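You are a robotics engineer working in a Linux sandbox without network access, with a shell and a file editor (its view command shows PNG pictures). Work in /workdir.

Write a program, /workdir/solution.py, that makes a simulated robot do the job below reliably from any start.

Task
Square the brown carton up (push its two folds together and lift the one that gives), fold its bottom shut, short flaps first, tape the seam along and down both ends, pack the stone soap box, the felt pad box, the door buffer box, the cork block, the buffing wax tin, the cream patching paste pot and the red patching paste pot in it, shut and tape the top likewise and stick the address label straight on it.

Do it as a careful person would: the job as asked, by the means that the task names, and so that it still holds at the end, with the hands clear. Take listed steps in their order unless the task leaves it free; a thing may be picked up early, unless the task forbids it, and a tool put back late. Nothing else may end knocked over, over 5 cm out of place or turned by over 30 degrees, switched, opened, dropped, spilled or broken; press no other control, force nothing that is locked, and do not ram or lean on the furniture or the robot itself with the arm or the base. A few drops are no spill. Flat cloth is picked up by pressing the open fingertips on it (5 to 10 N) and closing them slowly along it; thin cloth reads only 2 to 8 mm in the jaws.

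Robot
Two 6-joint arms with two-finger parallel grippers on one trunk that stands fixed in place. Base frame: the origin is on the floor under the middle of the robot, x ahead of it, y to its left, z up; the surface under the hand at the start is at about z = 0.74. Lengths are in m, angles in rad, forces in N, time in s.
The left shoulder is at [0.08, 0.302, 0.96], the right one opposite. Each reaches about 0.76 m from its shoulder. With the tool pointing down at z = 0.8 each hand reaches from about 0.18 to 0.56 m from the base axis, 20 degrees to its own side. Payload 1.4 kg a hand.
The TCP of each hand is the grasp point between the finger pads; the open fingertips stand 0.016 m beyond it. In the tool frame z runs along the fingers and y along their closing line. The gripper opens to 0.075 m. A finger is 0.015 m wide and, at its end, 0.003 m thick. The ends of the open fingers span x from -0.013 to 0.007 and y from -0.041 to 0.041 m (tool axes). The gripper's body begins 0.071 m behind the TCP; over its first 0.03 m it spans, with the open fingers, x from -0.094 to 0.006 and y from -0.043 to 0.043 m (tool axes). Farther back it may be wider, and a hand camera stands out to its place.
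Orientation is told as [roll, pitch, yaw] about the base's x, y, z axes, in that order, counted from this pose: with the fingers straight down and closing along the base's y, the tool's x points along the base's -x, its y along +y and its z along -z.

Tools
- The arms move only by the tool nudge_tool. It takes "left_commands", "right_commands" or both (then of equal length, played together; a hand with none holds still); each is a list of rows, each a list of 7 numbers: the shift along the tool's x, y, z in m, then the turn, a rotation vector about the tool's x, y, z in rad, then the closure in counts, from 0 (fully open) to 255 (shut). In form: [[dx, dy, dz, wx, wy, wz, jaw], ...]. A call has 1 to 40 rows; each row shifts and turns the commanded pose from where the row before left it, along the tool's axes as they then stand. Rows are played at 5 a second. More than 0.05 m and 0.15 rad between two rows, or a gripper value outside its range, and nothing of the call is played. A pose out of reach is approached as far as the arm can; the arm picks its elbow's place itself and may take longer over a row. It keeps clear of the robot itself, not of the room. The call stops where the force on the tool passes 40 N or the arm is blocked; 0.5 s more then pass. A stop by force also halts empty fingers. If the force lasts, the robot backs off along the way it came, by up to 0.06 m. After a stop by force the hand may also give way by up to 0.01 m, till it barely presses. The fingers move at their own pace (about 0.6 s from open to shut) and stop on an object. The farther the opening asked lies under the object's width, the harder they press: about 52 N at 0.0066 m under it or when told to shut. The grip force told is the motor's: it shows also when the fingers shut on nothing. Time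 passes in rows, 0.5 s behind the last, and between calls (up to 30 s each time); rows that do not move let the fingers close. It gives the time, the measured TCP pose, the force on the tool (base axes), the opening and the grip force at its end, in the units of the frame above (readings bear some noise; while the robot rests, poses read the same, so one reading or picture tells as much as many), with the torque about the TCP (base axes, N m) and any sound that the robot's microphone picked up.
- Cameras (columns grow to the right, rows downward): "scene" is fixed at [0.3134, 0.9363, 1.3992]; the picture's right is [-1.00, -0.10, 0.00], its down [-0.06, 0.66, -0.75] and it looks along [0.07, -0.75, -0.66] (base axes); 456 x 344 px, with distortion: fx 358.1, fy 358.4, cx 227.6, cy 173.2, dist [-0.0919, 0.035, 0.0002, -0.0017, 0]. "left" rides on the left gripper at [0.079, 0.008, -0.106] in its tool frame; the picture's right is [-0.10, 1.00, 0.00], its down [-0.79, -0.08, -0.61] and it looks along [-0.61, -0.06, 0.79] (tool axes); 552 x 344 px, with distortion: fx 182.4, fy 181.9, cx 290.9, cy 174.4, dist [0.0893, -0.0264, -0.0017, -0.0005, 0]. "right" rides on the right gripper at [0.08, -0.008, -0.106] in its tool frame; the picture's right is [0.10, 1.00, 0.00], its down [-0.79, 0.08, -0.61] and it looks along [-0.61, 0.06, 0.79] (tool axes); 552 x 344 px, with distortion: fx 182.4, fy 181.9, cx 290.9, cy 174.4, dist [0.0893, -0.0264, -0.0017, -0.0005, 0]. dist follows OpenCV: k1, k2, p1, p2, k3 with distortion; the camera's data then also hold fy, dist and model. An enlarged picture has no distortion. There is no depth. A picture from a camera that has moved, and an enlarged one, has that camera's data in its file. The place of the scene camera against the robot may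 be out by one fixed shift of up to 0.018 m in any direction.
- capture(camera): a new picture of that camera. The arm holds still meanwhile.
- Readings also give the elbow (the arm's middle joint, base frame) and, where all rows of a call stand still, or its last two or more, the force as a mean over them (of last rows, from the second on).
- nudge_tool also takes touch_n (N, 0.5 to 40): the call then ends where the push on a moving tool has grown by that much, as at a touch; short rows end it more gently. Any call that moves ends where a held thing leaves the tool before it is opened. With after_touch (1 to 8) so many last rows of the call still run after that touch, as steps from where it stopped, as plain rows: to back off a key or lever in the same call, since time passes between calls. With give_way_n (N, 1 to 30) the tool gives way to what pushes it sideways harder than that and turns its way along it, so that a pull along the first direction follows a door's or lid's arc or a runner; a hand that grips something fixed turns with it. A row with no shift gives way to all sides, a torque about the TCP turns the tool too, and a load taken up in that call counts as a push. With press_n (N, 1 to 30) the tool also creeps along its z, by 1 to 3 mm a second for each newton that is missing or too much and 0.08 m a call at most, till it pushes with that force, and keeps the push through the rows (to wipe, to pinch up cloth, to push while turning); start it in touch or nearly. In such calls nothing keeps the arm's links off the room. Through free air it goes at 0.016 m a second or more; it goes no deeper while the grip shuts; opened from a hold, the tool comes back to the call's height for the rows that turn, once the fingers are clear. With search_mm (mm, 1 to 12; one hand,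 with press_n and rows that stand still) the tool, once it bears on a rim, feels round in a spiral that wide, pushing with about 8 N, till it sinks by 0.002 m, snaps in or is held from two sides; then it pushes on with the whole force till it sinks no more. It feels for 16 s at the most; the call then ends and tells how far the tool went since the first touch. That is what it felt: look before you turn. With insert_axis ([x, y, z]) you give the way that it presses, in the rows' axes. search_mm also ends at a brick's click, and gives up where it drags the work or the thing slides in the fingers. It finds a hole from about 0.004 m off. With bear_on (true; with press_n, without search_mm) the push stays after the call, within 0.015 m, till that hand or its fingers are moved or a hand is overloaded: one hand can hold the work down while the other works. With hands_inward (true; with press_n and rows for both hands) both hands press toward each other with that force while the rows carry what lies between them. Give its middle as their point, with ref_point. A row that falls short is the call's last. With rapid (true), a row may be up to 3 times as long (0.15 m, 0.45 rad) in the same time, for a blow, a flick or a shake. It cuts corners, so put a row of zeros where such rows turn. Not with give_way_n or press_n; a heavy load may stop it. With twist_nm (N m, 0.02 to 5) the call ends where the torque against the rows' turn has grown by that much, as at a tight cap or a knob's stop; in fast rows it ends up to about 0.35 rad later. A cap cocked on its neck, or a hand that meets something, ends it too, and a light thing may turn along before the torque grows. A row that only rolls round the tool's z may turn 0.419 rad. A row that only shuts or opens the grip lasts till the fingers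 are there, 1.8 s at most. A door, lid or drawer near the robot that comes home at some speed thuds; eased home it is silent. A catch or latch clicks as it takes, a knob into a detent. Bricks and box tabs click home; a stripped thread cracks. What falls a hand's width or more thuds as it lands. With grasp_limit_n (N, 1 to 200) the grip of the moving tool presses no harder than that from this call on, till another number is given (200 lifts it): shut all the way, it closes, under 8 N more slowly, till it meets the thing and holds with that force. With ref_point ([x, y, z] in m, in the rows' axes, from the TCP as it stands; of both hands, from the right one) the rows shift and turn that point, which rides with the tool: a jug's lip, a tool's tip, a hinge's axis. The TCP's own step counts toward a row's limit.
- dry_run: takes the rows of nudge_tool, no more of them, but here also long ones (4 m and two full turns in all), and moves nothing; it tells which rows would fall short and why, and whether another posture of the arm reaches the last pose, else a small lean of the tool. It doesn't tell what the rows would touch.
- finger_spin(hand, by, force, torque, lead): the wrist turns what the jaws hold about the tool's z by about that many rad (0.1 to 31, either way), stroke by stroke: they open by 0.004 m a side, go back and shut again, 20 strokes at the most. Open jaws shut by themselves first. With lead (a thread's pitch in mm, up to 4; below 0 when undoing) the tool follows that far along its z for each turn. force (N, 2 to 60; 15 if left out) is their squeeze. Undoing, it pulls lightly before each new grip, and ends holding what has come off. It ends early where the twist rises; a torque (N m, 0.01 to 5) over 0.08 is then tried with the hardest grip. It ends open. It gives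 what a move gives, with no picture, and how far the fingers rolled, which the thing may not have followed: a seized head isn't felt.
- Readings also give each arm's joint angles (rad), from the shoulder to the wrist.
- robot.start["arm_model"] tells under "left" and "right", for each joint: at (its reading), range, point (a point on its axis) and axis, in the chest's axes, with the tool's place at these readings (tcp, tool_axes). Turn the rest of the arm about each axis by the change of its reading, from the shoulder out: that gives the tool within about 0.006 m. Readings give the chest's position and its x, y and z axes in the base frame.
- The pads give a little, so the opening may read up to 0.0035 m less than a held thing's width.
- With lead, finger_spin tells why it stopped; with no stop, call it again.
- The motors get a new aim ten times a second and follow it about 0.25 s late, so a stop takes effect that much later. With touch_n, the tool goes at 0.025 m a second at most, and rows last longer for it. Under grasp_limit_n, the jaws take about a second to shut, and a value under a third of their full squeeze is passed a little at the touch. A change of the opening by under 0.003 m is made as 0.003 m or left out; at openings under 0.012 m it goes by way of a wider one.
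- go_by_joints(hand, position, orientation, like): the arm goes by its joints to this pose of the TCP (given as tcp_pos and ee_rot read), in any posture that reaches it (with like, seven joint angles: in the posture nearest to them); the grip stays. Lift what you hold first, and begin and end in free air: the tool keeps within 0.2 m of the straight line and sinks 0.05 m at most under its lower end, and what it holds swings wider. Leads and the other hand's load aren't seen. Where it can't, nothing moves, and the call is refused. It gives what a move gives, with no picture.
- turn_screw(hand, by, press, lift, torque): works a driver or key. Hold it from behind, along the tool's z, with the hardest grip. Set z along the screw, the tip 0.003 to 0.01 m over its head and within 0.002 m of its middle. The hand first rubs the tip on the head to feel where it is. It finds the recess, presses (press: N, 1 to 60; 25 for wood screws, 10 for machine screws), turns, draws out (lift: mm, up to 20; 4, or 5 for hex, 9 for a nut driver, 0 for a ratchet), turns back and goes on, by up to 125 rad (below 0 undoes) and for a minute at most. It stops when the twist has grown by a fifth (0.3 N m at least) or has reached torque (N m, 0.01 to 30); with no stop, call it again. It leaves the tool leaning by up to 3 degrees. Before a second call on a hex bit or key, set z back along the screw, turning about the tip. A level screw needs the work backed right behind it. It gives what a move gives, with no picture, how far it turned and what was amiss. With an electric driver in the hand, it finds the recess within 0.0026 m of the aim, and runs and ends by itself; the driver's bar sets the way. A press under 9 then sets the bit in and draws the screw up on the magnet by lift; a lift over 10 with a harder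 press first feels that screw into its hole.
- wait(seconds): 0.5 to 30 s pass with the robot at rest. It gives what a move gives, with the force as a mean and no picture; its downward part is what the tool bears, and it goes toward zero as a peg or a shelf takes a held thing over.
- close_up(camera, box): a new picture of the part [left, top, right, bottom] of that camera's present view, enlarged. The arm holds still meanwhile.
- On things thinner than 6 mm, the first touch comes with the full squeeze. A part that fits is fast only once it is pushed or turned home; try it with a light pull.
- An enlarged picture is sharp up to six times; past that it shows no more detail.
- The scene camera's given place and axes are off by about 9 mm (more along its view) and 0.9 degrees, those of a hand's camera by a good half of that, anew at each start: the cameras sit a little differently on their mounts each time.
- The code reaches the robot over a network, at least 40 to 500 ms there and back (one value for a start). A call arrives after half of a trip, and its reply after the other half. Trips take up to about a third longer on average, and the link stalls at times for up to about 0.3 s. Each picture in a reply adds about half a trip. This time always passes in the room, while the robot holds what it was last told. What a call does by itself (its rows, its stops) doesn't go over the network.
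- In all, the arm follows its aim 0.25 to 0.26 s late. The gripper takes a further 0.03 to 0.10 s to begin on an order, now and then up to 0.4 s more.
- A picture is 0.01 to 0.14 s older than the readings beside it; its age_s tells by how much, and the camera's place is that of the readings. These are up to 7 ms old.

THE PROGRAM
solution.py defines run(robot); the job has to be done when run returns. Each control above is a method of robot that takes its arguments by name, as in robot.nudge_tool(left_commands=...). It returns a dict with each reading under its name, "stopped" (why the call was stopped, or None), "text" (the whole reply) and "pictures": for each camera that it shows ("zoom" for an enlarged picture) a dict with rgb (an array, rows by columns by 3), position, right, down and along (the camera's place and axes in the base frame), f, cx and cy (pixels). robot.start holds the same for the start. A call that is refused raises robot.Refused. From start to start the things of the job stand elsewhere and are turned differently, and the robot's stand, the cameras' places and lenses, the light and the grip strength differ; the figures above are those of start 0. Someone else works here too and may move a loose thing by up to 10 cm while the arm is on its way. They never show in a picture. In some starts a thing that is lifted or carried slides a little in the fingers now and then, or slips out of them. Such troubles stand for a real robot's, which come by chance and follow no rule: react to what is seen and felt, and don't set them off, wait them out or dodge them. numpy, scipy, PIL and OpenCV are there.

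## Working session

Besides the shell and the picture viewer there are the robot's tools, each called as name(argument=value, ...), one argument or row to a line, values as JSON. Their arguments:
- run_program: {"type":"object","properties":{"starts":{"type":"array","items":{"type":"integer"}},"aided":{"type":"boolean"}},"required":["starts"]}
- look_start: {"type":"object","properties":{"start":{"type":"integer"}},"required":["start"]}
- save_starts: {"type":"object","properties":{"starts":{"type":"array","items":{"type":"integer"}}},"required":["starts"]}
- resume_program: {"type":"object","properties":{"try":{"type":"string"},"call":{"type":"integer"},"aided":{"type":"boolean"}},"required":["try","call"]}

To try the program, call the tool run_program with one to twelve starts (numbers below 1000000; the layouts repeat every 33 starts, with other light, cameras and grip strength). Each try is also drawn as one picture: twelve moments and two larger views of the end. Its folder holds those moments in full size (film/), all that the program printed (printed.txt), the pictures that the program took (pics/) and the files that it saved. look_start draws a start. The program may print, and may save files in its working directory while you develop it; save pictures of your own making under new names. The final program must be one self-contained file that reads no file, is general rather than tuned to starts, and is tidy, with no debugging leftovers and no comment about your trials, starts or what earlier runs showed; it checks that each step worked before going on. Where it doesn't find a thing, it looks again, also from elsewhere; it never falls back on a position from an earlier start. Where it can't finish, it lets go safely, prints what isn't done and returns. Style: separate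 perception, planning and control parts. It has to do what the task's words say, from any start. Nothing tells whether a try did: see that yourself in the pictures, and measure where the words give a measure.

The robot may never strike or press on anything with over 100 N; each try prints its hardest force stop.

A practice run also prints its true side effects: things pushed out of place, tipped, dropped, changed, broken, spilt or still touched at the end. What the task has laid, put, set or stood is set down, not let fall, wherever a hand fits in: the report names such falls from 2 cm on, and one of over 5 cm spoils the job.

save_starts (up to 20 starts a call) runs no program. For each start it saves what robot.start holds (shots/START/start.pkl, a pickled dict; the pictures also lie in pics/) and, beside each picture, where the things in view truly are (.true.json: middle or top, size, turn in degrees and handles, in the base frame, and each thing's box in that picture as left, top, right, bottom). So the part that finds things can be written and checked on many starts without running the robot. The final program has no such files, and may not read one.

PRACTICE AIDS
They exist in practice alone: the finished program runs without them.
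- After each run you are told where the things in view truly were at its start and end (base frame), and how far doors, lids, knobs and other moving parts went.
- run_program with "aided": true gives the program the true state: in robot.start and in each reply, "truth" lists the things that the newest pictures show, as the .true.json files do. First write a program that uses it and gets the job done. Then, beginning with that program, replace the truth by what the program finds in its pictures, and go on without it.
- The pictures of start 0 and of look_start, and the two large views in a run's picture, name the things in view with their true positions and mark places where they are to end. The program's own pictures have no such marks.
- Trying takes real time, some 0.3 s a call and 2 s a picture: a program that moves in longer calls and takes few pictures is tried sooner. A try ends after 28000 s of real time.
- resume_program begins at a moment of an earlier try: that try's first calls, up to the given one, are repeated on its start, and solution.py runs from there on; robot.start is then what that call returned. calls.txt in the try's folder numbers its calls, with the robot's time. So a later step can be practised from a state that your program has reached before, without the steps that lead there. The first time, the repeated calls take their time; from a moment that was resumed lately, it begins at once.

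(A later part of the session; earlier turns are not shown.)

```bash
cd /workdir; cat src/20_control.py
```

```text
# ======================================================================================================================
# Control
# ======================================================================================================================

FRICTION_LAG = rad([0.25, 0.15, 0.3, 0.7, 0.55, 0.55])      # how far each motor trails its aim,
LOAD_LAG = rad([0.05, 0.08, 0.1, 0.1, 0.1, 0.1])            # and how much more for each N m that it bears
MOTOR_STIFFNESS = np.array([80, 80, 80, 10, 10, 10.0])      # N m / rad
FULL_GRIP = 200


class Trouble(Exception):
    """A step that didn't work and couldn't be put right."""


class Stopped(Trouble):
    """A move that was cut short."""


class Dropped(Stopped):
    """The held thing has left the hand."""

    def __init__(self, hand):
        super().__init__(f'what the {hand} hand held has left it')
        self.hand = hand


class View:
    """One picture with its camera's lens and place."""

    def __init__(self, picture, camera):
        self.camera = camera
        self.rgb = np.ascontiguousarray(picture['rgb'])
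        self.position = np.array(picture['position'], float)
        u, _, v = np.linalg.svd(np.array([picture['right'], picture['down'], picture['along']], float).T)
        self.axes = u @ v
        self.lens = np.array([[picture['f'], 0, picture['cx']], [0, picture.get('fy', picture['f']), picture['cy']],
                              [0, 0, 1.0]])
        self.distortion = np.array(picture.get('dist', np.zeros(5)), float)
        self.joints = self.loads = self.opening = self.tool = self.other_arm = None

    def pixels(self, local):
        depth = np.maximum(local[..., 2], 1e-4)
        x, y = local[..., 0] / depth, local[..., 1] / depth
        r2 = np.minimum(x * x + y * y, 3.6)
        k1, k2, p1, p2, k3 = self.distortion
        gain = 1 + r2 * (k1 + r2 * (k2 + r2 * k3))
        u = x * gain + 2 * p1 * x * y + p2 * (r2 + 2 * x * x)
        v = y * gain + p1 * (r2 + 2 * y * y) + 2 * p2 * x * y
        return np.stack([self.lens[0, 0] * u + self.lens[0, 2], self.lens[1, 1] * v + self.lens[1, 2]], -1)

    def project(self, points):
        return self.pixels((np.asarray(points, float) - self.position) @ self.axes)

    def local_rays(self, pixels):
        pixels = np.asarray(pixels, float).reshape(-1, 1, 2)
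        flat = cv2.undistortPointsIter(pixels, self.lens, self.distortion, None, None, (3, 30, 1e-8)).reshape(-1, 2)
        return np.column_stack([flat, np.ones(len(flat))])

    def on_level(self, pixels, z):
        rays = self.local_rays(pixels) @ self.axes.T
        return self.position + rays * ((z - self.position[2]) / rays[:, 2])[:, None]

    def sample(self, points, image=None, smooth=cv2.INTER_LINEAR):
        """The picture (or an image of its size) at a 2-D array of points of the room; zero outside the view."""
        pixels = self.project(points).astype(np.float32)
        pixels[(points - self.position) @ self.axes[:, 2] < 0.01] = -10
        return cv2.remap(self.rgb if image is None else image, pixels[..., 0], pixels[..., 1], smooth)


class Arm:
    """One arm: how its readings differ from the truth, and what it was last told."""

    def __init__(self, hand, start):
        self.hand = hand
        self.offset = np.zeros(6)
        self.give = rad([0.0, 0.02, 0.17, 0.08, 0.0, 0.12])
        self.play = np.zeros(6)
        self.aim = self.read_pose(start)
        camera = View(start['pictures'][hand], hand)
        self.mount = self.aim[1].T @ (camera.position - self.aim[0]), self.aim[1].T @ camera.axes
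        self.goal = self.aim
        self.lag, self.trim = np.zeros(6), np.zeros(6)
        self.opening = OPEN
        self.push, self.push_point = ZERO, TIP
        self.carried = []

    def read_pose(self, reply):
        axes = Rotation.from_euler('xyz', reply[self.hand + '_ee_rot']).as_matrix() @ DOWN
        return np.array(reply[self.hand + '_tcp_pos'], float), axes

    def read_joints(self, reply):
        return (solve_arm(self.hand, self.read_pose(reply))[0] + np.delete(reply[self.hand + '_joint angles'], 2)) / 2

    def loads(self):
        return [(self.push, self.push_point)] + self.carried

    def bending(self, q, loads):
        """True joint angles less the read ones, the moment on each joint, and the loads' share of the motors' torque."""
        weight, exerted = joint_torques(self.hand, q, loads)
        moment = weight - exerted
        return self.offset + self.give * moment + self.play * np.tanh(moment / 0.05), moment, exerted

    def true_pose(self, q, loads):
        return chain(self.hand, q + self.bending(q, loads)[0])[2]

    def place_camera(self, view):
        view.tool = position, axes = self.true_pose(view.joints, view.loads)
        view.position, view.axes = position + axes @ self.mount[0], axes @ self.mount[1]

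    def row_to(self, pose, opening, push):
        """The nudge_tool row that brings the tool to a true pose, allowing for sag, friction and the loads."""
        self.opening, self.push = opening, push
        q = solve_arm(self.hand, pose)[0]
        self.lag = np.clip(self.lag + (q - solve_arm(self.hand, self.goal)[0]) / 0.003, -1, 1)
        bending, moment, exerted = self.bending(q, self.loads())
        aim = q - bending + self.lag * (FRICTION_LAG + LOAD_LAG * np.abs(moment)) + self.trim + exerted / MOTOR_STIFFNESS
        position, axes = chain(self.hand, np.clip(aim, LIMITS[:, 0] + 0.015, LIMITS[:, 1] - 0.015))[2]
        shift, turn = self.aim[1].T @ (position - self.aim[0]), rotvec(self.aim[1].T @ axes)
        part = min(1.0, 0.0495 / (norm(shift) + 1e-9), 0.149 / (norm(turn) + 1e-9))
        shift, turn = shift * part, turn * part
        self.aim = self.aim[0] + self.aim[1] @ shift, self.aim[1] @ turned(turn)
        self.goal = pose
        return [*map(float, shift), *map(float, turn), int(np.clip(round(255 * (1 - opening / OPEN)), 0, 255))]


def swing_poses(hand, start, goal, step, turn):
    """Through free air: the TCP goes straight while the wrist turns the way that its joints allow."""
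    first, last = solve_arm(hand, start)[0], solve_arm(hand, goal)[0]

    def at(part):
        by_joints = chain(hand, first + (last - first) * part)[2]
        straight = start[0] + (goal[0] - start[0]) * part
        for blend in (1.0, 0.66, 0.33):
            found = by_joints[0] + (straight - by_joints[0]) * blend, by_joints[1]
            if reach_margin(hand, found) > 0.04:
                return found
        return by_joints

    marks = [start] + [at(part) for part in np.linspace(0, 1, 13)[1:-1]] + [goal]
    cost = np.cumsum([0] + [max(norm(b[0] - a[0]) / step, angle_between(a[1], b[1]) / turn, 1e-6)
                            for a, b in zip(marks, marks[1:])])
    rows = int(np.ceil(cost[-1]))
    places = np.interp(np.arange(1, rows + 1) / rows * cost[-1], cost, np.arange(len(marks)))
    lower = np.minimum(places.astype(int), len(marks) - 2)
    return [between(marks[i], marks[i + 1], place - i) for i, place in zip(lower, places)]


class Path:
    """A way for one hand, row by row; each row is (pose, opening, push)."""

    def __init__(self, arm):
        self.hand = arm.hand
        self.pose, self.opening, self.push = arm.goal, arm.opening, arm.push
        self.rows = []

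    def row(self, i):
        return self.rows[min(i, len(self.rows) - 1)]

    def through(self, poses, opening=None, push=None):
        """Rows at these poses, over which the push changes evenly; a new opening is asked for at once."""
        first = self.push
        self.opening = self.opening if opening is None else opening
        self.push = first if push is None else np.asarray(push, float)
        for i, pose in enumerate(poses):
            self.rows.append((pose, self.opening, first + (self.push - first) * (i + 1) / len(poses)))
        self.pose = poses[-1]
        return self

    def line(self, pose, step=0.03, turn=0.11, rows=1, **changes):
        pose = np.asarray(pose[0], float), pose[1]
        rows = max(rows, int(np.ceil(norm(pose[0] - self.pose[0]) / step)),
                   int(np.ceil(angle_between(pose[1], self.pose[1]) / turn)))
        return self.through([between(self.pose, pose, (i + 1) / rows) for i in range(rows)], **changes)

    def by(self, shift, **options):
        return self.line(shifted(self.pose, shift), **options)

    def hold(self, rows=1, **changes):
        return self.through([self.pose] * rows, **changes)

    def swing(self, pose, step=0.04, **changes):
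        return self.through(swing_poses(self.hand, self.pose, (np.asarray(pose[0], float), pose[1]), step, 0.135), **changes)


class Rig:
    """The robot, spoken to in true poses."""

    def __init__(self, robot):
        self.robot = robot
        self.reply = robot.start
        self.arms = {hand: Arm(hand, robot.start) for hand in HANDS}
        self.lenses = {camera: View(picture, camera) for camera, picture in robot.start['pictures'].items()}

    def call(self, tool, **arguments):
        reply = getattr(self.robot, tool)(**arguments)
        if 'left_tcp_pos' in reply:
            self.reply = reply
        return reply

    def pose(self, hand):
        arm = self.arms[hand]
        return arm.true_pose(arm.read_joints(self.reply), arm.loads())

    def tip(self, hand):
        position, axes = self.pose(hand)
        return position + axes @ TIP

    def miss(self, hand):
        """Where the fingertips are, less where they are meant to be."""
        goal = self.arms[hand].goal
        return self.tip(hand) - goal[0] - goal[1] @ TIP

    def width(self, hand):
        return self.reply[hand + '_gripper_width']

    def path(self, hand):
        return Path(self.arms[hand])

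    def play(self, *paths, **options):
        """Play the paths together. Raises Stopped where they are cut short."""
        rows = np.arange(max(len(path.rows) for path in paths) + 1)
        while len(rows):
            batch = np.array_split(rows, np.ceil(len(rows) / 40))[0]
            commands = {path.hand + '_commands': [self.arms[path.hand].row_to(*path.row(i)) for i in batch] for path in paths}
            reply = self.call('nudge_tool', **commands, **options)
            reason = reply['stopped'] or next((f'out of reach: {text}' for key, text in reply.items() if 'out of reach' in key), '')
            halt = re.search(r'row (\d+)', reply['stopped'] or '')
            batch = batch[:max(1, int(halt[1]))] if halt else batch
            for path in paths if reason else ():
                self.start_afresh(path.hand, path.row(batch[-1])[1])
            for hand, arm in self.arms.items():
                if self.width(hand) < 0.012 and (arm.carried or f'({hand} hand): the held thing left' in reason):
                    raise Dropped(hand)
            if reason and 'the held thing left' not in reason:       # that alarm also comes when a thing shifts in the jaws
                raise Stopped(reason)
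            rows = rows[len(batch):]

    def start_afresh(self, hand, opening):
        """After a call that was cut short, the robot's aim is where the hand stands."""
        arm = self.arms[hand]
        arm.aim, arm.opening, arm.push = arm.read_pose(self.reply), opening, ZERO
        arm.lag, arm.trim = np.zeros(6), np.zeros(6)
        arm.goal = self.pose(hand)

    def settle(self, *hands, tolerance=0.002, tries=2):
        """In free air: correct what is left between the pose asked for and the pose read."""
        for _ in range(tries):
            off = [hand for hand in hands if norm(self.miss(hand)) > tolerance]
            if not off:
                return
            for hand in off:
                arm = self.arms[hand]
                error = solve_arm(hand, arm.goal)[0] - solve_arm(hand, self.pose(hand))[0]
                large = np.abs(error) > 0.002
                arm.trim = arm.trim + np.where(large & (np.sign(error) * arm.lag > 0.9), 0.8 * error, 0)
                arm.lag = np.where(large, np.sign(error), arm.lag)
            self.play(*[self.path(hand).hold() for hand in off])

    def wait(self, seconds):
        self.call('wait', seconds=seconds)

    def look(self, camera, box=None):
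        """A new picture, or an enlarged part [left, top, right, bottom] of the camera's view."""
        if box is None:
            view = View(self.call('capture', camera=camera)['pictures'][camera], camera)
        else:
            view = View(self.call('close_up', camera=camera, box=[int(v) for v in box])['pictures']['zoom'], camera)
        return self.placed(view) if camera in HANDS else view

    def placed(self, view):
        """A hand camera's view, given the place that this camera truly has now."""
        hand, other = view.camera, HANDS[view.camera == 'left']
        arm = self.arms[hand]
        view.joints, view.loads, view.opening = arm.read_joints(self.reply), arm.loads(), self.width(hand)
        view.other_arm = arm_balls(other, self.pose(other), hand_hull(self.width(other)))
        arm.place_camera(view)
        return view
```

```bash
cd /workdir; cat src/60_job.py
```

```text
# ======================================================================================================================
# The job
# ======================================================================================================================

class Hold:
    """What a hand holds, balls that cover it, and how it was taken: its place, the hand's pose and its opening."""

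    def __init__(self, thing, hull, place, pose, opening):
        self.thing, self.hull, self.place, self.pose, self.opening = thing, hull, place, pose, opening


class Hands:
    """The single moves of the job. Each raises Stopped where the robot is halted."""

    def __init__(self, rig):
        self.rig = rig
        self.blocks = {}      # what stands on the bench
        self.held = {}        # the Hold of each hand that has one
        self.fold_rise = 0.0  # how much higher than reckoned the fingertip has to be to catch the flat carton's fold

    def travel(self, hand, pose, opening=None):
        """A path through free air to this pose, round the things on the bench."""
        path = self.rig.path(hand)
        hull = hand_hull(max(path.opening, opening or 0, self.rig.width(hand)))
        if hand in self.held:
            hull = np.vstack([hull, self.held[hand].hull])
        for via in clear_way(hand, path.pose, pose, hull, [TRUNK, *self.blocks.values()]):
            path.swing(via, opening=opening, push=ZERO)
        return path

    def go(self, opening=None, **poses):
        """Through free air to these poses, starting anew where the way is cut short."""
        for tries_left in (2, 1, 0):
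            try:
                return self.rig.play(*[self.travel(hand, pose, opening) for hand, pose in poses.items()])
            except Stopped as stop:
                if isinstance(stop, Dropped) or not tries_left:
                    raise

    def emptied(self, hand):
        self.rig.arms[hand].carried, self.rig.arms[hand].push_point = [], TIP
        return self.held.pop(hand, None)

    def set_down(self, hand, pose):
        """Set what a hand holds down with the hand at this pose, and let go of it."""
        rig = self.rig
        self.go(**{hand: hover(hand, pose)})
        rig.settle(hand, tolerance=0.003)
        rig.play(rig.path(hand).line(pose, step=0.008))
        opening = self.emptied(hand).opening
        rig.play(rig.path(hand).hold(2).hold(3, opening=opening).line(hover(hand, hover(hand, pose)), step=0.02))

    def back_off(self):
        """After a stop: ease all pushes, let go of the carton, and draw the hands back from it."""
        rig = self.rig
        for hand in HANDS:
            path = rig.path(hand)
            pinching = hand not in self.held and path.opening < rig.width(hand) - 0.001
            path.hold(3, push=ZERO, opening=0.04 if pinching else None)
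            if path.pose[0][2] < 1.0:
                path.line(within_reach(hand, shifted(backed(path.pose, 0.03), Z * 0.03)), step=0.012)
            try:
                rig.play(path, grasp_limit_n=FULL_GRIP)
            except Stopped:
                continue

    def drag_flat(self, start, end):
        rig = self.rig
        paths = []
        for hand in HANDS:
            way = drag_way(hand, start, end)
            path = rig.path(hand).line(shifted(way[0], Z * 0.012)).line(way[0], rows=2).hold(2, push=-Z * 5)
            for pose in way[1:]:
                path.line(pose, rows=1 + int(norm(end.centre - start.centre) / 0.1))
            paths.append(path.hold().hold(push=ZERO).by(Z * 0.06))
        rig.play(*paths)

    def to_left_fold(self, flat):
        """The left hand's path that stands its fingertips on the bench there, as a stop."""
        stop = with_point(flat.at(FLAT_HALF + 0.008, 0, BENCH), facing(flat.yaw, 0, -35), TIP + Y * 0.003)
        return self.travel('left', shifted(stop, Z * 0.04), 0).line(stop, rows=4).hold(2, push=-Z * 3)

    def push_folds(self, flat):
        """Push the folds together and lift the right one half way. Returns its poses by angle, or None if it didn't give.

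        A fingertip that is too high rides over the fold, and one that is too low only meets the wall under it."""
        rig = self.rig
        beside = shifted(fold_way(flat, -FOLD_HEIGHT)(2), -flat.left * 0.014)

        def span():
            return norm(rig.tip('left') - rig.tip('right'))

        rig.play(self.to_left_fold(flat),
                 self.travel('right', shifted(beside, Z * 0.04), FOLD_OPENING).line(beside, rows=4).hold(2, push=-Z * 5))
        at_fold = fold_way(flat.moved(0.012), np.clip(rig.miss('right')[2], -0.006, 0.004) + 0.0017 + self.fold_rise)
        rig.play(rig.path('right').hold(push=ZERO).line(shifted(at_fold(2), -flat.left * 0.024), rows=2)
                 .by(flat.left * 0.004, rows=2))
        rig.settle('right', tolerance=0.001)
        rig.play(rig.path('right').line(shifted(at_fold(2), flat.left * 0.014), rows=8))
        rig.play(rig.path('left').hold(3, push=-Z * 2 - flat.left * 7),
                 rig.path('right').line(at_fold(2), rows=3, push=flat.left * 7))
        flat_span, gave = span(), False
        if rig.miss('right') @ flat.left < 0.009:
            left, right = rig.path('left'), rig.path('right')
            for angle, squeeze in ((2, 14), (2, 21), (3, 28), (4, 30), (6, 30), (8, 28), (10, 24), (12, 20), (14, 17),
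                                   (17, 14), (21, 11), (25, 9), (30, 8), (35, 7), (40, 7), (45, 7)):
                left.hold(push=-Z * 2 - flat.left * squeeze)
                right.through([at_fold(angle)], push=flat.left * squeeze - Z * np.interp(angle, [10, 40], [0, 2]))
            rig.play(left, right)
            gave = 0.014 < flat_span - span() < 0.04
        if gave:
            return at_fold
        self.fold_rise += 0.0009 if span() > 2 * FLAT_HALF - 0.035 else -0.0013
        rig.play(rig.path('left').hold(8, push=ZERO).by(flat.left * 0.01 + Z * 0.04),
                 rig.path('right').line(shifted(at_fold(4), -flat.left * 0.005), rows=8, push=ZERO).by(-flat.left * 0.02)
                 .by(Z * 0.04))
        return None

    def take_folds(self, flat, angle):
        """Put both hands to the folds of a tube whose end walls have sprung back to that angle, and raise them again."""
        at_fold = fold_way(flat.moved(0.012), -0.003)
        beside = shifted(at_fold(angle), -flat.left * 0.024)
        self.rig.play(self.to_left_fold(flat), self.travel('right', shifted(beside, Z * 0.03), FOLD_OPENING).line(beside, rows=4))
        self.rig.play(self.rig.path('right').line(at_fold(angle), rows=6, push=flat.left * 2 - Z * 2))
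        self.raise_walls(flat, at_fold, angle)

    def raise_walls(self, flat, at_fold, first):
        """Go on from that angle until the walls stand; take the left hand away and hold them past square to set the creases."""
        rig = self.rig
        left, right = rig.path('left'), rig.path('right')
        for angle in np.linspace(first, 92, int((92 - first) / 5) + 2)[1:]:
            squeeze = np.interp(angle, [10, 21, 30, 45, 60, 90], [20, 11, 8, 6, 4, 2.5])
            left.hold(push=-Z * 2 - flat.left * squeeze)
            right.through([at_fold(angle)], push=flat.left * squeeze - Z * np.interp(angle, [40, 75, 90], [2, 5.5, 9]))
        rig.play(left, right)
        rig.play(rig.path('left').by(flat.left * 0.015 + Z * 0.01, rows=3, push=ZERO).by(flat.left * 0.06 + Z * 0.14))
        rig.play(rig.path('right').through([at_fold(angle) for angle in np.linspace(96, OVERBEND, 10)], push=-Z * 4))
        rig.wait(15)
        right = rig.path('right').through([at_fold(angle) for angle in np.linspace(OVERBEND, 100, 8)], push=-Z * 2)
        rig.play(right.hold(2, push=ZERO).by(Z * 0.03 - flat.left * 0.02, step=0.012))

    def clamp(self, steps):
        """Take the carton by its end walls between the fingertips of both hands, and move it through the steps."""
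        rig = self.rig
        ways = clamp_ways(steps)
        outward = {hand: steps[0][0].left * SIDE[hand] for hand in HANDS}
        self.go(0, **{hand: within_reach(hand, shifted(ways[hand][0], outward[hand] * 0.03 + Z * 0.05)) for hand in HANDS})
        rig.play(*[rig.path(hand).line(shifted(ways[hand][0], outward[hand] * 0.015)) for hand in HANDS])
        rig.settle(*HANDS)
        rig.play(*[rig.path(hand).line(ways[hand][0], rows=3).hold(4, push=-outward[hand] * SQUEEZE) for hand in HANDS])
        paths = {hand: rig.path(hand) for hand in HANDS}
        for left, right in zip(ways['left'][1:], ways['right'][1:]):
            inward = unit(right[0] + right[1] @ TIP - left[0] - left[1] @ TIP) * SQUEEZE
            paths['left'].through([left], push=inward)
            paths['right'].through([right], push=-inward)
        for hand, path in paths.items():
            path.hold(2).hold(3, push=ZERO).by(steps[-1][0].left * SIDE[hand] * 0.018, rows=3)
            path.line(within_reach(hand, shifted(path.pose, Z * 0.06 + steps[-1][0].left * SIDE[hand] * 0.007)))
        rig.play(*paths.values())

    def fold_pair(self, carton, short, peak, seconds):
        """Both hands bend two opposite flaps together, so that their pushes cancel, and hold them to set the creases.

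        Of long flaps that rest unevenly, only the one that is behind is bent."""
        rig = self.rig
        rests = [carton.angles[name] for name in (SHORT_FLAPS if short else LONG_FLAPS)]
        flaps = {hand: Flap(hand, carton.place, RIM[carton.end], short, min(rests) if peak > 0 else max(rests), peak) for hand in HANDS}
        if not short and np.ptp(rests) > 12:
            behind, ahead = (HANDS[i] for i in np.argsort(rests))
            flaps[ahead] = Brace(ahead, carton.place, RIM[carton.end], flaps[behind])
        first = {hand: shifted(flap.touch(0)[0], flap.outward * flap.sense * 0.018) for hand, flap in flaps.items()}
        self.go(0, **{hand: shifted(first[hand], Z * 0.045) for hand in HANDS})
        rig.play(*[rig.path(hand).line(first[hand]) for hand in HANDS])
        rig.settle(*HANDS)
        rig.play(*[rig.path(hand).line(flaps[hand].touch(0)[0], rows=3) for hand in HANDS])
        self.bend(flaps, 28 if short else 15, 6 if peak > 120 else 10)
        rig.wait(seconds)
        back = np.linspace(0, 70 if peak > 120 else 45, 10)[1:]
        rig.play(*[self.along(hand, flap, np.maximum(flap.aimed - back, 0), np.linspace(0.6, 0, 9) ** 2).by(Z * 0.06)
                   for hand, flap in flaps.items()])

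    def along(self, hand, flap, turns, shares):
        """The hand's path with its flap through these turns, with these shares of the push that bends it."""
        path = self.rig.path(hand)
        for turn, share in zip(turns, shares):
            pose, push = flap.touch(turn)
            path.through([pose], push=push * share)
        return path

    def bend(self, flaps, lead, slack):
        """Turn flaps to their peak, never aiming more than lead ahead of the slower one.

        The arms are much softer than the creases are even, so each push is adjusted to how far its flap has come."""
        last = min(flap.full_turn for flap in flaps.values())
        aimed, target, progress = 0, 20, []
        for _ in range(20):
            turns = np.linspace(aimed, target, int(abs(target - aimed) / 5) + 2)[1:]
            self.rig.play(*[self.along(hand, flap, turns, np.ones(len(turns))) for hand, flap in flaps.items()])
            aimed, reached = target, {}
            for hand, flap in flaps.items():
                flap.aimed = aimed
                reached[hand] = flap.turn_at(self.rig.tip(hand))
            behind = min(reached.values())
            progress.append(behind)
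            if (aimed == last and behind > last - slack) or (len(progress) > 5 and behind < progress[-6] + 3):
                return
            for hand, flap in flaps.items():
                flap.effort = np.clip(flap.effort + 0.012 * (aimed - reached[hand]), 0.5, 1.7)
            target = np.clip(behind + (15 if behind < 45 else lead), aimed, last)

    def tug(self, way):
        rig = self.rig
        self.go(0, left=way[0])
        rig.settle('left')
        path = rig.path('left').line(way[1], rows=4).hold(4, push=-Z * 5).line(way[2], step=0.006)
        rig.play(path.hold(2).hold(3, push=ZERO).by(Z * 0.04, rows=3))

    def lift_good(self, grasp, found):
        """From just over it. Returns whether the good is in the hand."""
        rig = self.rig
        pose = shifted(grasp.taking(found.place), -Z * found.rise)
        rig.play(rig.path('left').line(hover('left', pose), step=0.012).line(pose, step=0.012))
        rig.settle('left', tolerance=0.003)
        rig.play(rig.path('left').hold(6, opening=0), grasp_limit_n=30)
        if abs(rig.width('left') - grasp.span) > 0.007:
            rig.play(rig.path('left').hold(3, opening=OPEN).line(hover('left', pose), step=0.012))
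            return False
        self.held['left'] = Hold(grasp.good, grasp.hull(), found.place, pose, min(OPEN, grasp.span + 0.02))
        rig.arms['left'].carried = [(Z * GOOD_WEIGHT, TIP)]
        rig.play(rig.path('left').line(hover('left', hover('left', pose)), rows=5))
        return True

    def put_in(self, grasp, carton):
        rig = self.rig
        way = SLOTS[grasp.good].way(carton, grasp)
        self.go(left=way[0])
        rig.play(rig.path('left').line(way[1], step=0.02))
        rig.settle('left')
        path = rig.path('left')
        for pose in way[2:]:
            path.line(pose, step=0.01, turn=0.06)
        rig.play(path.hold(2))
        self.emptied('left')
        path = rig.path('left').hold(3, opening=grasp.span + 0.009).line(backed(way[-1], 0.02), rows=3)
        for pose in way[-3::-1]:
            path.line(pose, step=0.02)
        rig.play(path)

    def lift_gun(self, gun, to_work):
        """From over it. Returns whether the gun is in the hand."""
        rig = self.rig
        pose = handle_pose(gun, to_work)
        rig.play(rig.path('right').line(shifted(pose, Z * 0.045)))
        rig.settle('right')
        rig.play(rig.path('right').line(pose, step=0.015).hold(3, opening=0), grasp_limit_n=FULL_GRIP)
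        if abs(rig.width('right') - 0.022) > 0.005:
            rig.play(rig.path('right').hold(3, opening=GUN_OPENING).by(Z * 0.09))
            return False
        self.held['right'] = Hold('gun', gun_hull(to_work), gun, pose, GUN_OPENING)
        rig.arms['right'].carried = [(Z * GUN_WEIGHT, on_gun(-0.01, 0, to_work))]
        rig.play(rig.path('right').by(Z * 0.04, rows=5))
        return True

    def run_tape(self, carton, top):
        """With the gun in hand: up the right wall, along the seam and down the left wall.

        The tape only sticks where the roller bears on it, so the left hand holds the flaps down and the carton still."""
        rig = self.rig
        end = HALF_LENGTH + CARD / 2 + ROLLER
        rig.arms['right'].push_point = on_gun(*ROLLER_AT)

        def roll(*stations):
            """Through stations (along, height over the top, tilt, push along, push down). Returns where the roller is."""
            path = rig.path('right')
            for along, height, tilt, push, down in stations:
                path.line(roller_pose(carton, along, top + height, tilt), step=0.008, turn=0.06,
                          push=carton.left * push - Z * down)
            rig.play(path)
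            position, axes = rig.pose('right')
            roller = position + axes @ on_gun(*ROLLER_AT)
            return (roller - carton.centre) @ carton.left, roller[2] - top

        self.go(right=roller_pose(carton, -0.2, top + 0.035, 5))
        rig.play(self.travel('left', seam_pose(carton, 0.07, top + 0.07), 0.05),
                 self.travel('right', roller_pose(carton, -end - 0.03, top - TAIL, 0)))
        rig.settle(*HANDS)
        rig.play(rig.path('left').line(seam_pose(carton, 0.07, top + 0.04)).line(seam_pose(carton, 0.07, top), rows=8, push=-Z * 14))
        wall, _ = roll((-end, -TAIL, 0, 0, 0), (-end, -TAIL, 0, 3, 0), (-end, -TAIL, 0, 6, 0))
        wall, _ = roll((wall, -0.014, 0, 6, 0), (wall, -0.008, 0, 3, 0), (wall, -0.004, 0, 0.5, 0))
        _, level = roll((wall, 0.014, 0, 0, 0), (wall + 0.02, 0.015, 0, 0, 0), (wall + 0.02, ROLLER, 0, 0, 4),
                        (wall + 0.022, ROLLER, 0, 0.5, 8))
        _, level = roll((wall + 0.05, level, 0, 1, 9), (-0.03, level, 0, 1, 10))
        steady = steady_pose(carton, top)
        rig.play(rig.path('left').hold(3, push=ZERO).line(backed(rig.arms['left'].goal, 0.04), opening=0)
                 .swing(shifted(steady, Z * 0.04)).line(steady, rows=4).hold(5, push=-Z * 20))
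        wall += 2 * end
        _, level = roll((0.03, level, -18, 0.5, 9), (wall - 0.035, level, FAR_TILT, 0.5, 8))
        roll((wall - 0.016, level, FAR_TILT, 0, 6.5))
        roll((wall - 0.016, level, FAR_TILT, 0, 2), (wall - 0.016, level, FAR_TILT, 0, 0), (wall, level - 0.002, FAR_TILT, 0, 0),
             (wall + 0.002, level - 0.02, FAR_TILT, 0, 1))
        wall, _ = roll((wall, level - 0.02, FAR_TILT, -3, 1), (wall, level - 0.02, FAR_TILT, -6, 1))
        roll((wall, level - ROLLER - TAIL, FAR_TILT, -6, 1))
        roll((wall, level - ROLLER - TAIL, FAR_TILT, -2, 0), (wall + 0.01, level - ROLLER - TAIL, FAR_TILT, 0, 0))
        rig.play(rig.path('right').line(roller_pose(carton, wall + 0.01, top + 0.05, -15), step=0.015)
                 .line(roller_pose(carton, 0, top + 0.08, 0)))
        rig.play(rig.path('left').hold(3, push=ZERO).by(Z * 0.03).line(backed(shifted(steady, Z * 0.03), 0.06)),
                 rig.path('right').line(roller_pose(carton, -0.15, top + 0.09, 5)))

    def peel_label(self, label, way):
        rig = self.rig
        self.go(LABEL_OPENING, right=way[0])
        rig.settle('right')
        rig.play(rig.path('right').line(way[1], step=0.01))
        rig.settle('right')
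        rig.play(rig.path('right').hold(6, opening=0), grasp_limit_n=20)
        self.held['right'] = Hold('label', np.array([[0, 0, 0.06, 0.04], [0, 0, 0.1, 0.04]]), label, way[1], LABEL_OPENING)
        rig.play(rig.path('right').line(way[2], rows=6).line(way[3], rows=8).line(way[4], rows=8))

    def press_label(self, carton, *alongs):
        """The left hand's fingertips press the label on at one place after another, and stay at the last."""
        path = self.rig.path('left')
        for along in alongs:
            if path.push.any():
                path.hold(2, push=ZERO).by(Z * 0.008, rows=2)
            path.line(rub_pose(carton, along, 0.008, 20), rows=2).line(rub_pose(carton, along, 0, 20), rows=2).hold(3, push=-Z * 8)
        self.rig.play(path)

    def lay_label(self, carton, way):
        """The right hand lays the label down; the left one presses it on and holds it while the right one lets go."""
        rig = self.rig
        rig.play(self.travel('right', way[0]), self.travel('left', rub_pose(carton, 0.11, 0.08, 20), LABEL_OPENING))
        rig.settle(*HANDS)
        try:
            rig.play(rig.path('right').line(way[1], rows=5).through(way[2:]))
            self.press_label(carton, 0.045, 0.022, 0, 0.02)
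        finally:
            self.emptied('right')
            path = rig.path('right').hold(3, opening=0.014).by(Z * 0.005, rows=2).by(Z * 0.004 - carton.left * 0.04, rows=8)
            rig.play(path.line(within_reach('right', shifted(path.pose, (Z - carton.left) * 0.05))), grasp_limit_n=FULL_GRIP)

    def rub_label(self, carton):
        rig = self.rig
        self.go(LABEL_OPENING, left=rub_pose(carton, 0.02, 0.025, 20), right=ASIDE['right'])
        self.press_label(carton, -0.012, -0.03, -0.048)
        path = rig.path('left').hold(2, push=ZERO).by(Z * 0.008, rows=2)
        path.line(rub_pose(carton, -0.052, 0.008, 55)).by(-Z * 0.008, rows=2).hold(2, push=-Z * 7)
        rig.play(path.line(rub_pose(carton, 0.052, 0, 55), step=0.005).hold(2, push=ZERO).by(Z * 0.06))
```

```bash
cd /workdir; cat src/70_flow.py
```

```text
def until(done, move, tries, complaint):
    """Repeat a move, which looks at what it has done, until that is as it should be."""
    for _ in range(tries):
        if done():
            return
        move()
    if not done():
        raise Trouble(complaint)


class Job:
    """The steps of the job. Each does what is left of it, looks at the result, and tries again where that falls short."""

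    def __init__(self, robot):
        self.rig = Rig(robot)
        self.hands = Hands(self.rig)
        self.places = {}                                  # of the goods on the bench, the flat carton, the gun and the label
        self.eyes = self.bench = self.board = self.stations = self.carton = self.gun_home = self.gun_spot = None

    def note(self, thing, place):
        """Remember where a thing is; with None, that it isn't on the bench."""
        self.places.pop(thing, None)
        self.hands.blocks.pop(thing, None)
        if place:
            self.places[thing], self.hands.blocks[thing] = place, block_of(thing, place)

    def blocks_but(self, *things):
        return [block for thing, block in self.hands.blocks.items() if thing not in things]

    def loose_goods(self):
        return [good for good in GOODS if good in self.places]

    # Mishaps ----------------------------------------------------------------------------------------------------------

    def carry_out(self, step):
        """Do a step, and go on with it after a halt."""
        stop = None
        for _ in range(5):
            try:
                if stop:
                    self.recover(stop)
                return step()
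            except Stopped as halt:
                stop = halt
        raise stop

    def attempt(self, move, *arguments):
        """Make a move whose result is looked at anyway, recovering if it is halted."""
        try:
            return move(*arguments)
        except Stopped as stop:
            return self.recover(stop)

    def recover(self, stop):
        """Back off, put what the hands hold back where it came from, and find what they have dropped."""
        lost = isinstance(stop, Dropped) and self.hands.emptied(stop.hand)
        if lost:
            self.note(lost.thing, Place(self.rig.tip(stop.hand), 0))
        self.hands.back_off()
        self.put_back()
        if lost:
            self.find(lost.thing)

    def put_back(self):
        for hand, hold in list(self.hands.held.items()):
            self.set_down(hand, hold.place, hold.pose)

    def set_down(self, hand, place, pose):
        thing = self.hands.held[hand].thing
        try:
            self.hands.set_down(hand, pose)
        finally:
            if hand not in self.hands.held:
                self.note(thing, place)

    def let_go(self):
        """Put down what a hand still holds, and take both hands clear."""
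        for move in (self.hands.back_off, self.put_back, lambda: self.hands.go(**ASIDE)):
            try:
                move()
            except (Trouble, self.rig.robot.Refused) as trouble:
                print(f'While letting go: {trouble}.')

    # Looking ----------------------------------------------------------------------------------------------------------

    def survey(self):
        """Calibrate the arms on a look round, and find the things in its pictures."""
        rig = self.rig
        calibration = Calibration(rig.arms)
        for poses in [[(pose[:3], facing(0, *pose[3:])) for pose in pair] for pair in SURVEY] + [REST.values()]:
            self.hands.go(OPEN, **dict(zip(HANDS, poses)))
            for hand in HANDS:
                calibration.add(rig.look(hand))
                if sum(mark[0] == hand for mark in calibration.marks) < 4:
                    calibration.add_fingers(rig.look(hand, FINGER_BOX))
        if calibration.solve() > 0.0015:
            raise Trouble("the hand cameras' pictures of the bench don't agree")
        for hand in HANDS:
            rig.arms[hand].goal = rig.pose(hand)
        self.eyes = Eyes(rig, calibration.views)
        self.take_stock([self.eyes.sight_of(view) for view in calibration.views])

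    def take_stock(self, sights):
        self.bench, self.board = find_bench(sights), find_board(sights)
        if self.board:
            self.hands.blocks['board'] = self.board
        self.stations = Stations(self.bench, self.board.front if self.board else np.inf)
        for thing, place in find_things(FIGURES, sights, self.room_for(*FIGURES), 0.72).items():
            self.note(thing, place)
        for thing in FIGURES:
            if thing not in self.places:
                self.find(thing)

    def room_for(self, *things):
        """A test of points: on the bench, not behind the leaflet, and not where another thing is."""
        others = [place.centre for thing, place in self.places.items() if thing not in things]

        def allowed(points):
            tests = [self.bench.inside(points) > -0.005, *(np.linalg.norm(points - other, axis=-1) > 0.03 for other in others)]
            return np.all(tests + ([self.board.behind.level_distances(points) > 0] if self.board else []), 0)

        return allowed

    def search(self, thing):
        """Look for a thing where it last was, from several sides, and then all over the bench. Returns whether it is found."""
        hand, other = HANDS[::-1] if thing in ('gun', 'label') else HANDS
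        poses = view_poses(hand, self.places[thing].centre, 0.38, 25) if thing in self.places else []
        poses += [view_poses(hand, np.array([x, y * SIDE[hand], BENCH]), 0.38, 25)[0] for x, y in SEARCH_POINTS]
        self.hands.go(**{other: ASIDE[other]})
        sights = []
        for pose, enough in zip(poses, [0.85] * 2 + [0.72] * (len(poses) - 3) + [0.6]):
            self.attempt(lambda: self.hands.go(0, **{hand: pose}))
            sights.append(self.eyes.look(hand))
            place = find_things([thing], sights, self.room_for(thing), enough).get(thing)
            if place:
                self.note(thing, None if thing in GOODS and self.carton and self.carton.encloses(place) else place)
                return True
        return False

    def find(self, thing):
        if not self.search(thing):
            raise Trouble(f"the {thing} can't be found")

    def still_there(self, thing, *hands, reach=0.02):
        """Look at a thing from where these hands are. Returns how it fits if it is as it was, and else finds it anew."""
        figure, old = FIGURES[thing], self.places[thing]
        found = (fit_near if thing in GOODS else fit)(figure.shape, [self.eyes.look(hand) for hand in hands], old, reach,
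                                                      min(figure.swing, 15))
        if not found.beats(0.66):
            return self.find(thing)
        self.note(thing, found.place)
        return found if found.place.near(old, 0.02, 10) else None

    def see_carton(self, *expected, **flaps):
        """Find the carton in the best fitting of the expected states; flaps gives ranges for angles that aren't known."""
        self.note('flat', None)
        blocks = {('carton', i): carton.block() for i, carton in enumerate(expected)}
        self.hands.blocks.pop('carton', None)
        self.hands.blocks.update(blocks)
        middle = expected[0].place.at(z=(BENCH + expected[0].block().top) / 2)
        for poses, radius in zip(LOOKOUTS, (0.22, 0.33, 0.33)):
            self.attempt(lambda: self.hands.go(0, **poses))
            sights = [self.eyes.look(hand, middle, radius) for hand in HANDS]
            for reach, swing in ((0.035, 14), (0.13, 45)):
                carton, found = max((fit_carton(carton, sights, reach, swing, flaps) for carton in expected),
                                    key=lambda pair: pair[1].score)
                if found.edges > 0.45:
                    for name in blocks:
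                        del self.hands.blocks[name]
                    self.carton, self.hands.blocks['carton'] = carton, carton.block()
                    return sights
        raise Trouble("the carton can't be made out")

    # The goods and the gun --------------------------------------------------------------------------------------------

    def move_good(self, good, to_pack, keep_clear=()):
        """Pack a good, or set it down where it is handier and off these blocks.

        Returns False if there is no way to do that now; else the good's place, or its being gone, tells how it went."""
        blocks, spot = self.blocks_but(good), None
        grasp = find_grasp(good, self.places[good], blocks, to_pack)
        if not grasp and not to_pack:
            return self.pull_nearer(good)
        if not to_pack:
            spot = find_spot(grasp, self.stations.spots, blocks, list(keep_clear), True)
            spot = spot or keep_clear and find_spot(grasp, self.stations.spots, blocks, list(keep_clear), False)
        if not grasp or not (to_pack or spot):
            return False
        self.attempt(self.carry_good, grasp, spot)
        if to_pack:
            self.see_carton(self.carton)
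        return True

    def pull_nearer(self, good):
        """Slide a good that lies far off toward the robot. Returns whether that was tried."""
        place = self.places[good]
        way = norm(at_height(place.centre - shoulder_of('left'), 0)) > 0.6 and tug_way(good, place, self.blocks_but(good))
        if way:
            self.attempt(self.hands.tug, way)
            self.note(good, Place(place.centre + way[2][0] - way[1][0], place.yaw))
            self.find(good)
        return bool(way)

    def carry_good(self, grasp, spot):
        good, hands = grasp.good, self.hands
        hands.go(grasp.opening, left=hover('left', grasp.taking(self.places[good])))
        self.rig.settle('left')
        found = self.still_there(good, 'left')
        if not (found and fits(grasp.taking(found.place), grasp.opening, self.blocks_but(good), 0.003) and hands.lift_good(grasp, found)):
            return
        self.note(good, None)
        if spot:
            self.set_down('left', *spot)
            return
        hands.put_in(grasp, self.carton.place)
        if not in_slot(good, SLOTS[good].place(self.carton.place), SLOTS[good].floor, self.eyes.look('left')):
            self.search(good)

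    def take_gun(self, to_work):
        def take():
            self.hands.go(GUN_OPENING, right=shifted(handle_pose(self.places['gun'], to_work), Z * 0.09))
            if self.still_there('gun', 'right') and self.hands.lift_gun(self.places['gun'], to_work):
                self.gun_home = self.gun_home or self.places['gun']
                self.note('gun', None)

        until(lambda: 'right' in self.hands.held, take, 5, "the tape gun can't be taken up")

    def move_gun(self, place):
        def move():
            self.take_gun(False)
            self.set_down('right', place, handle_pose(place, False))
            self.still_there('gun', 'right')

        until(lambda: self.places['gun'].near(place, 0.018, 10), move, 3, "the tape gun can't be laid in its place")

    def make_room(self):
        """Lay the gun aside so that it can be taken up for work, and clear the middle of the bench of goods."""
        self.gun_spot = self.gun_spot or find_gun_spot(self.bench, self.blocks_but('gun'))
        if self.gun_spot is None:
            raise Trouble('there is no room to turn the tape gun')
        self.move_gun(self.gun_spot)
        self.hands.go(right=ASIDE['right'])
        zones = [self.stations.room] + [block_of('flat', self.places['flat'].toward(self.stations.flat, part)) for part in (0.3, 0.65)]

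        def in_the_way():
            return [good for good in GOODS
                    if min(zone.level_distances(good.outline(self.places[good], BENCH)).min() for zone in zones) < 0.003]

        until(lambda: not in_the_way(), lambda: any(self.move_good(good, False, zones) for good in in_the_way()), 14,
              "the goods can't be cleared out of the carton's way")

    # The carton -------------------------------------------------------------------------------------------------------

    def bring_flat(self):
        """Slide the flat carton to where both hands reach its folds."""
        end = self.stations.flat

        def see():
            self.hands.go(0, **REST)
            self.still_there('flat', *HANDS, reach=0.05)

        def drag():
            start = self.places['flat']
            self.hands.go(0, **{hand: within_reach(hand, shifted(drag_way(hand, start, end)[0], Z * 0.1)) for hand in HANDS})
            self.attempt(self.hands.drag_flat, start, end)
            self.note('flat', end)
            see()

        see()
        until(lambda: self.places['flat'].near(end, 0.022, 6), drag, 6, "the flat carton can't be brought within reach")
        return self.places['flat']

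    def square_up(self):
        def raise_walls():
            flat = self.bring_flat()
            at_fold = self.attempt(self.hands.push_folds, flat)
            if at_fold:
                self.attempt(self.hands.raise_walls, flat, at_fold, 45)
                self.see_carton(Carton(flat.moved(FLAT_WALL + 0.012), 'bottom', True))

        until(lambda: self.carton, raise_walls, 9, 'neither fold gives')
        self.keep_square()

    def keep_square(self):
        """Bend the lying tube's walls past square again for as long as they lean."""
        def bend():
            shear = self.carton.angles['shear']
            flat = self.carton.place.moved(-FLAT_WALL - HALF_WIDTH * sind(shear))
            self.attempt(self.hands.take_folds, flat, 90 + shear)
            self.see_carton(self.carton.changed(flat.moved(FLAT_WALL + 0.012), shear=0))

        until(lambda: self.carton.angles['shear'] > -7, bend, 4, "the carton doesn't stay square")

    def roll(self, after):
        """A quarter turn away from the robot."""
        def turn():
            if self.carton.lying:
                self.keep_square()
            self.attempt(self.hands.clamp, roll_steps(self.carton, after.place))
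            self.see_carton(after, self.carton)

        until(lambda: self.carton.lying == after.lying, turn, 4, "the carton can't be turned over")

    def stand_up(self):
        self.roll(Carton(self.stations.fold, 'bottom', False))

    def turn_over(self):
        if self.carton.end == 'bottom':
            self.roll(Carton(self.stations.lying, 'top', True))
        self.roll(Carton(self.stations.pack, 'top', False))

    def slide_to(self, place, distance=0.015, degrees=6):
        def slide():
            self.attempt(self.hands.clamp, slide_steps(self.carton, place))
            self.see_carton(self.carton.changed(place), self.carton)

        until(lambda: self.carton.place.near(place, distance, degrees), slide, 5, "the carton can't be slid into place")

    def fold(self, flaps, station, peak, seconds, rest, enough):
        """At a station, bend two flaps to a peak, from which they spring back to about rest, until both stay past enough."""
        def bend():
            self.slide_to(*station)
            self.attempt(self.hands.fold_pair, self.carton, flaps == SHORT_FLAPS, peak, seconds)
            self.see_carton(self.carton.changed(**dict.fromkeys(flaps, rest)),
                            **dict.fromkeys(flaps, (min(rest - 25, 0), max(rest + 25, 0))))

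        until(lambda: all(self.carton.angles[name] / enough > 1 for name in flaps), bend, 4, "the flaps don't stay where they are bent")

    def fold_shut(self):
        self.fold(SHORT_FLAPS, (self.stations.fold if self.carton.end == 'bottom' else self.stations.pack, 0.03, 9), 151, 20, 90, 78)
        self.fold(LONG_FLAPS, (self.stations.long_flaps[self.carton.end],), 92, 4, 52, 35)

    def tape(self):
        def lay_tape():
            self.slide_to(self.stations.tape, 0.03, 10)
            carton = self.carton
            self.hands.go(left=ASIDE['left'])
            if not self.places['gun'].near(self.gun_spot, 0.03, 15):
                self.move_gun(self.gun_spot)
            self.take_gun(True)
            self.attempt(self.hands.run_tape, carton.place, RIM[carton.end] + CARD / 2)
            self.attempt(self.put_back)
            self.see_carton(carton.changed(far=90, near=90), carton.changed(far=55, near=55))

        until(lambda: self.carton.is_shut() and self.taped(), lay_tape, 3, "the tape doesn't lie along the seam and down both ends")

    def taped(self):
        carton = self.carton
        self.hands.go(left=REST['left'], right=end_view(carton.place))
        left, right = [self.eyes.look(hand, carton.place.at(0.05 * SIDE[hand], 0, RIM[carton.end] - 0.02), 0.16) for hand in HANDS]
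        return min(max(tape_cover(carton, sight, 0) for sight in (left, right)),
                   tape_cover(carton, left, 1), tape_cover(carton, right, -1)) > 0.7

    def pack(self):
        def pack_one():
            self.slide_to(self.stations.pack, 0.03, 9)
            loose = self.loose_goods()
            ready = [good for good in loose if SLOTS[good].on not in loose]
            if any(self.move_good(good, True) or self.move_good(good, False) for good in ready):
                return
            waiting = [good for good in loose if good not in ready + shifted_aside]
            if not waiting:
                raise Trouble('some goods are out of reach: ' + ', '.join(map(str, loose)))
            shifted_aside.append(waiting[0])
            self.move_good(waiting[0], False)

        shifted_aside = []
        self.fold(SHORT_FLAPS, (self.stations.pack,), -90, 6, -50, -30)
        until(lambda: not self.loose_goods(), pack_one, 24, "the goods can't all be packed")

    def put_gun_back(self):
        self.slide_to(label_plan(self.places['label'], self.stations.labels)[0])
        self.move_gun(self.gun_home)

    def take_label(self):
        """Peel the label off its feeder. Returns how far the fingers are skewed on it."""
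        for _ in range(4):
            self.slide_to(label_plan(self.places['label'], self.stations.labels)[0])
            self.hands.go(LABEL_OPENING, right=view_poses('right', self.places['label'].at(z=FEEDER_TOP), 0.2, 30)[0])
            if not self.still_there('label', 'right'):
                continue
            label = self.places['label']
            _, tilt, skew = label_plan(label, [self.carton.place])
            self.hands.peel_label(label, peel_way(label, tilt, skew))
            if not fit(FIGURES['label'].shape, [self.eyes.look('right')], label, 0.012, 5).beats(0.8):
                return skew
            self.hands.emptied('right')
        raise Trouble("the label can't be taken")

    def stick_label(self):
        if not self.label_lies(self.see_carton(self.carton), 0.05, 40):
            skew = self.take_label()
            self.attempt(self.hands.lay_label, self.carton.place, lay_way(self.carton.place, skew))
        self.attempt(self.hands.rub_label, self.carton.place)
        if not self.label_lies(self.see_carton(self.carton), 0.03, 8):
            raise Trouble("the label doesn't lie straight on the carton")

    def label_lies(self, sights, distance, degrees):
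        place = Place(self.carton.place.at(0, LABEL_ACROSS), self.carton.place.yaw + 90)
        found = fit(label_figure(RIM['top'] + CARD).shape, sights, place, 0.05, 40)
        return found.beats(0.66) and found.place.near(place, distance, degrees)


def run(robot):
    job = Job(robot)
    steps = [('find the things', job.survey), ('make room', job.make_room), ('square the carton up', job.square_up),
             ('stand it up', job.stand_up), ('fold its bottom shut', job.fold_shut), ('tape the bottom', job.tape),
             ('turn it over', job.turn_over), ('pack it', job.pack), ('fold its top shut', job.fold_shut),
             ('tape the top', job.tape), ('put the tape gun back', job.put_gun_back), ('stick the label on', job.stick_label)]
    for i, (_, step) in enumerate(steps):
        try:
            job.carry_out(step)
        except (Trouble, robot.Refused) as trouble:
            print(f'Stopped: {trouble}. Not done: ' + ', '.join(what for what, _ in steps[i:]) + '.')
            break
    job.let_go()
```

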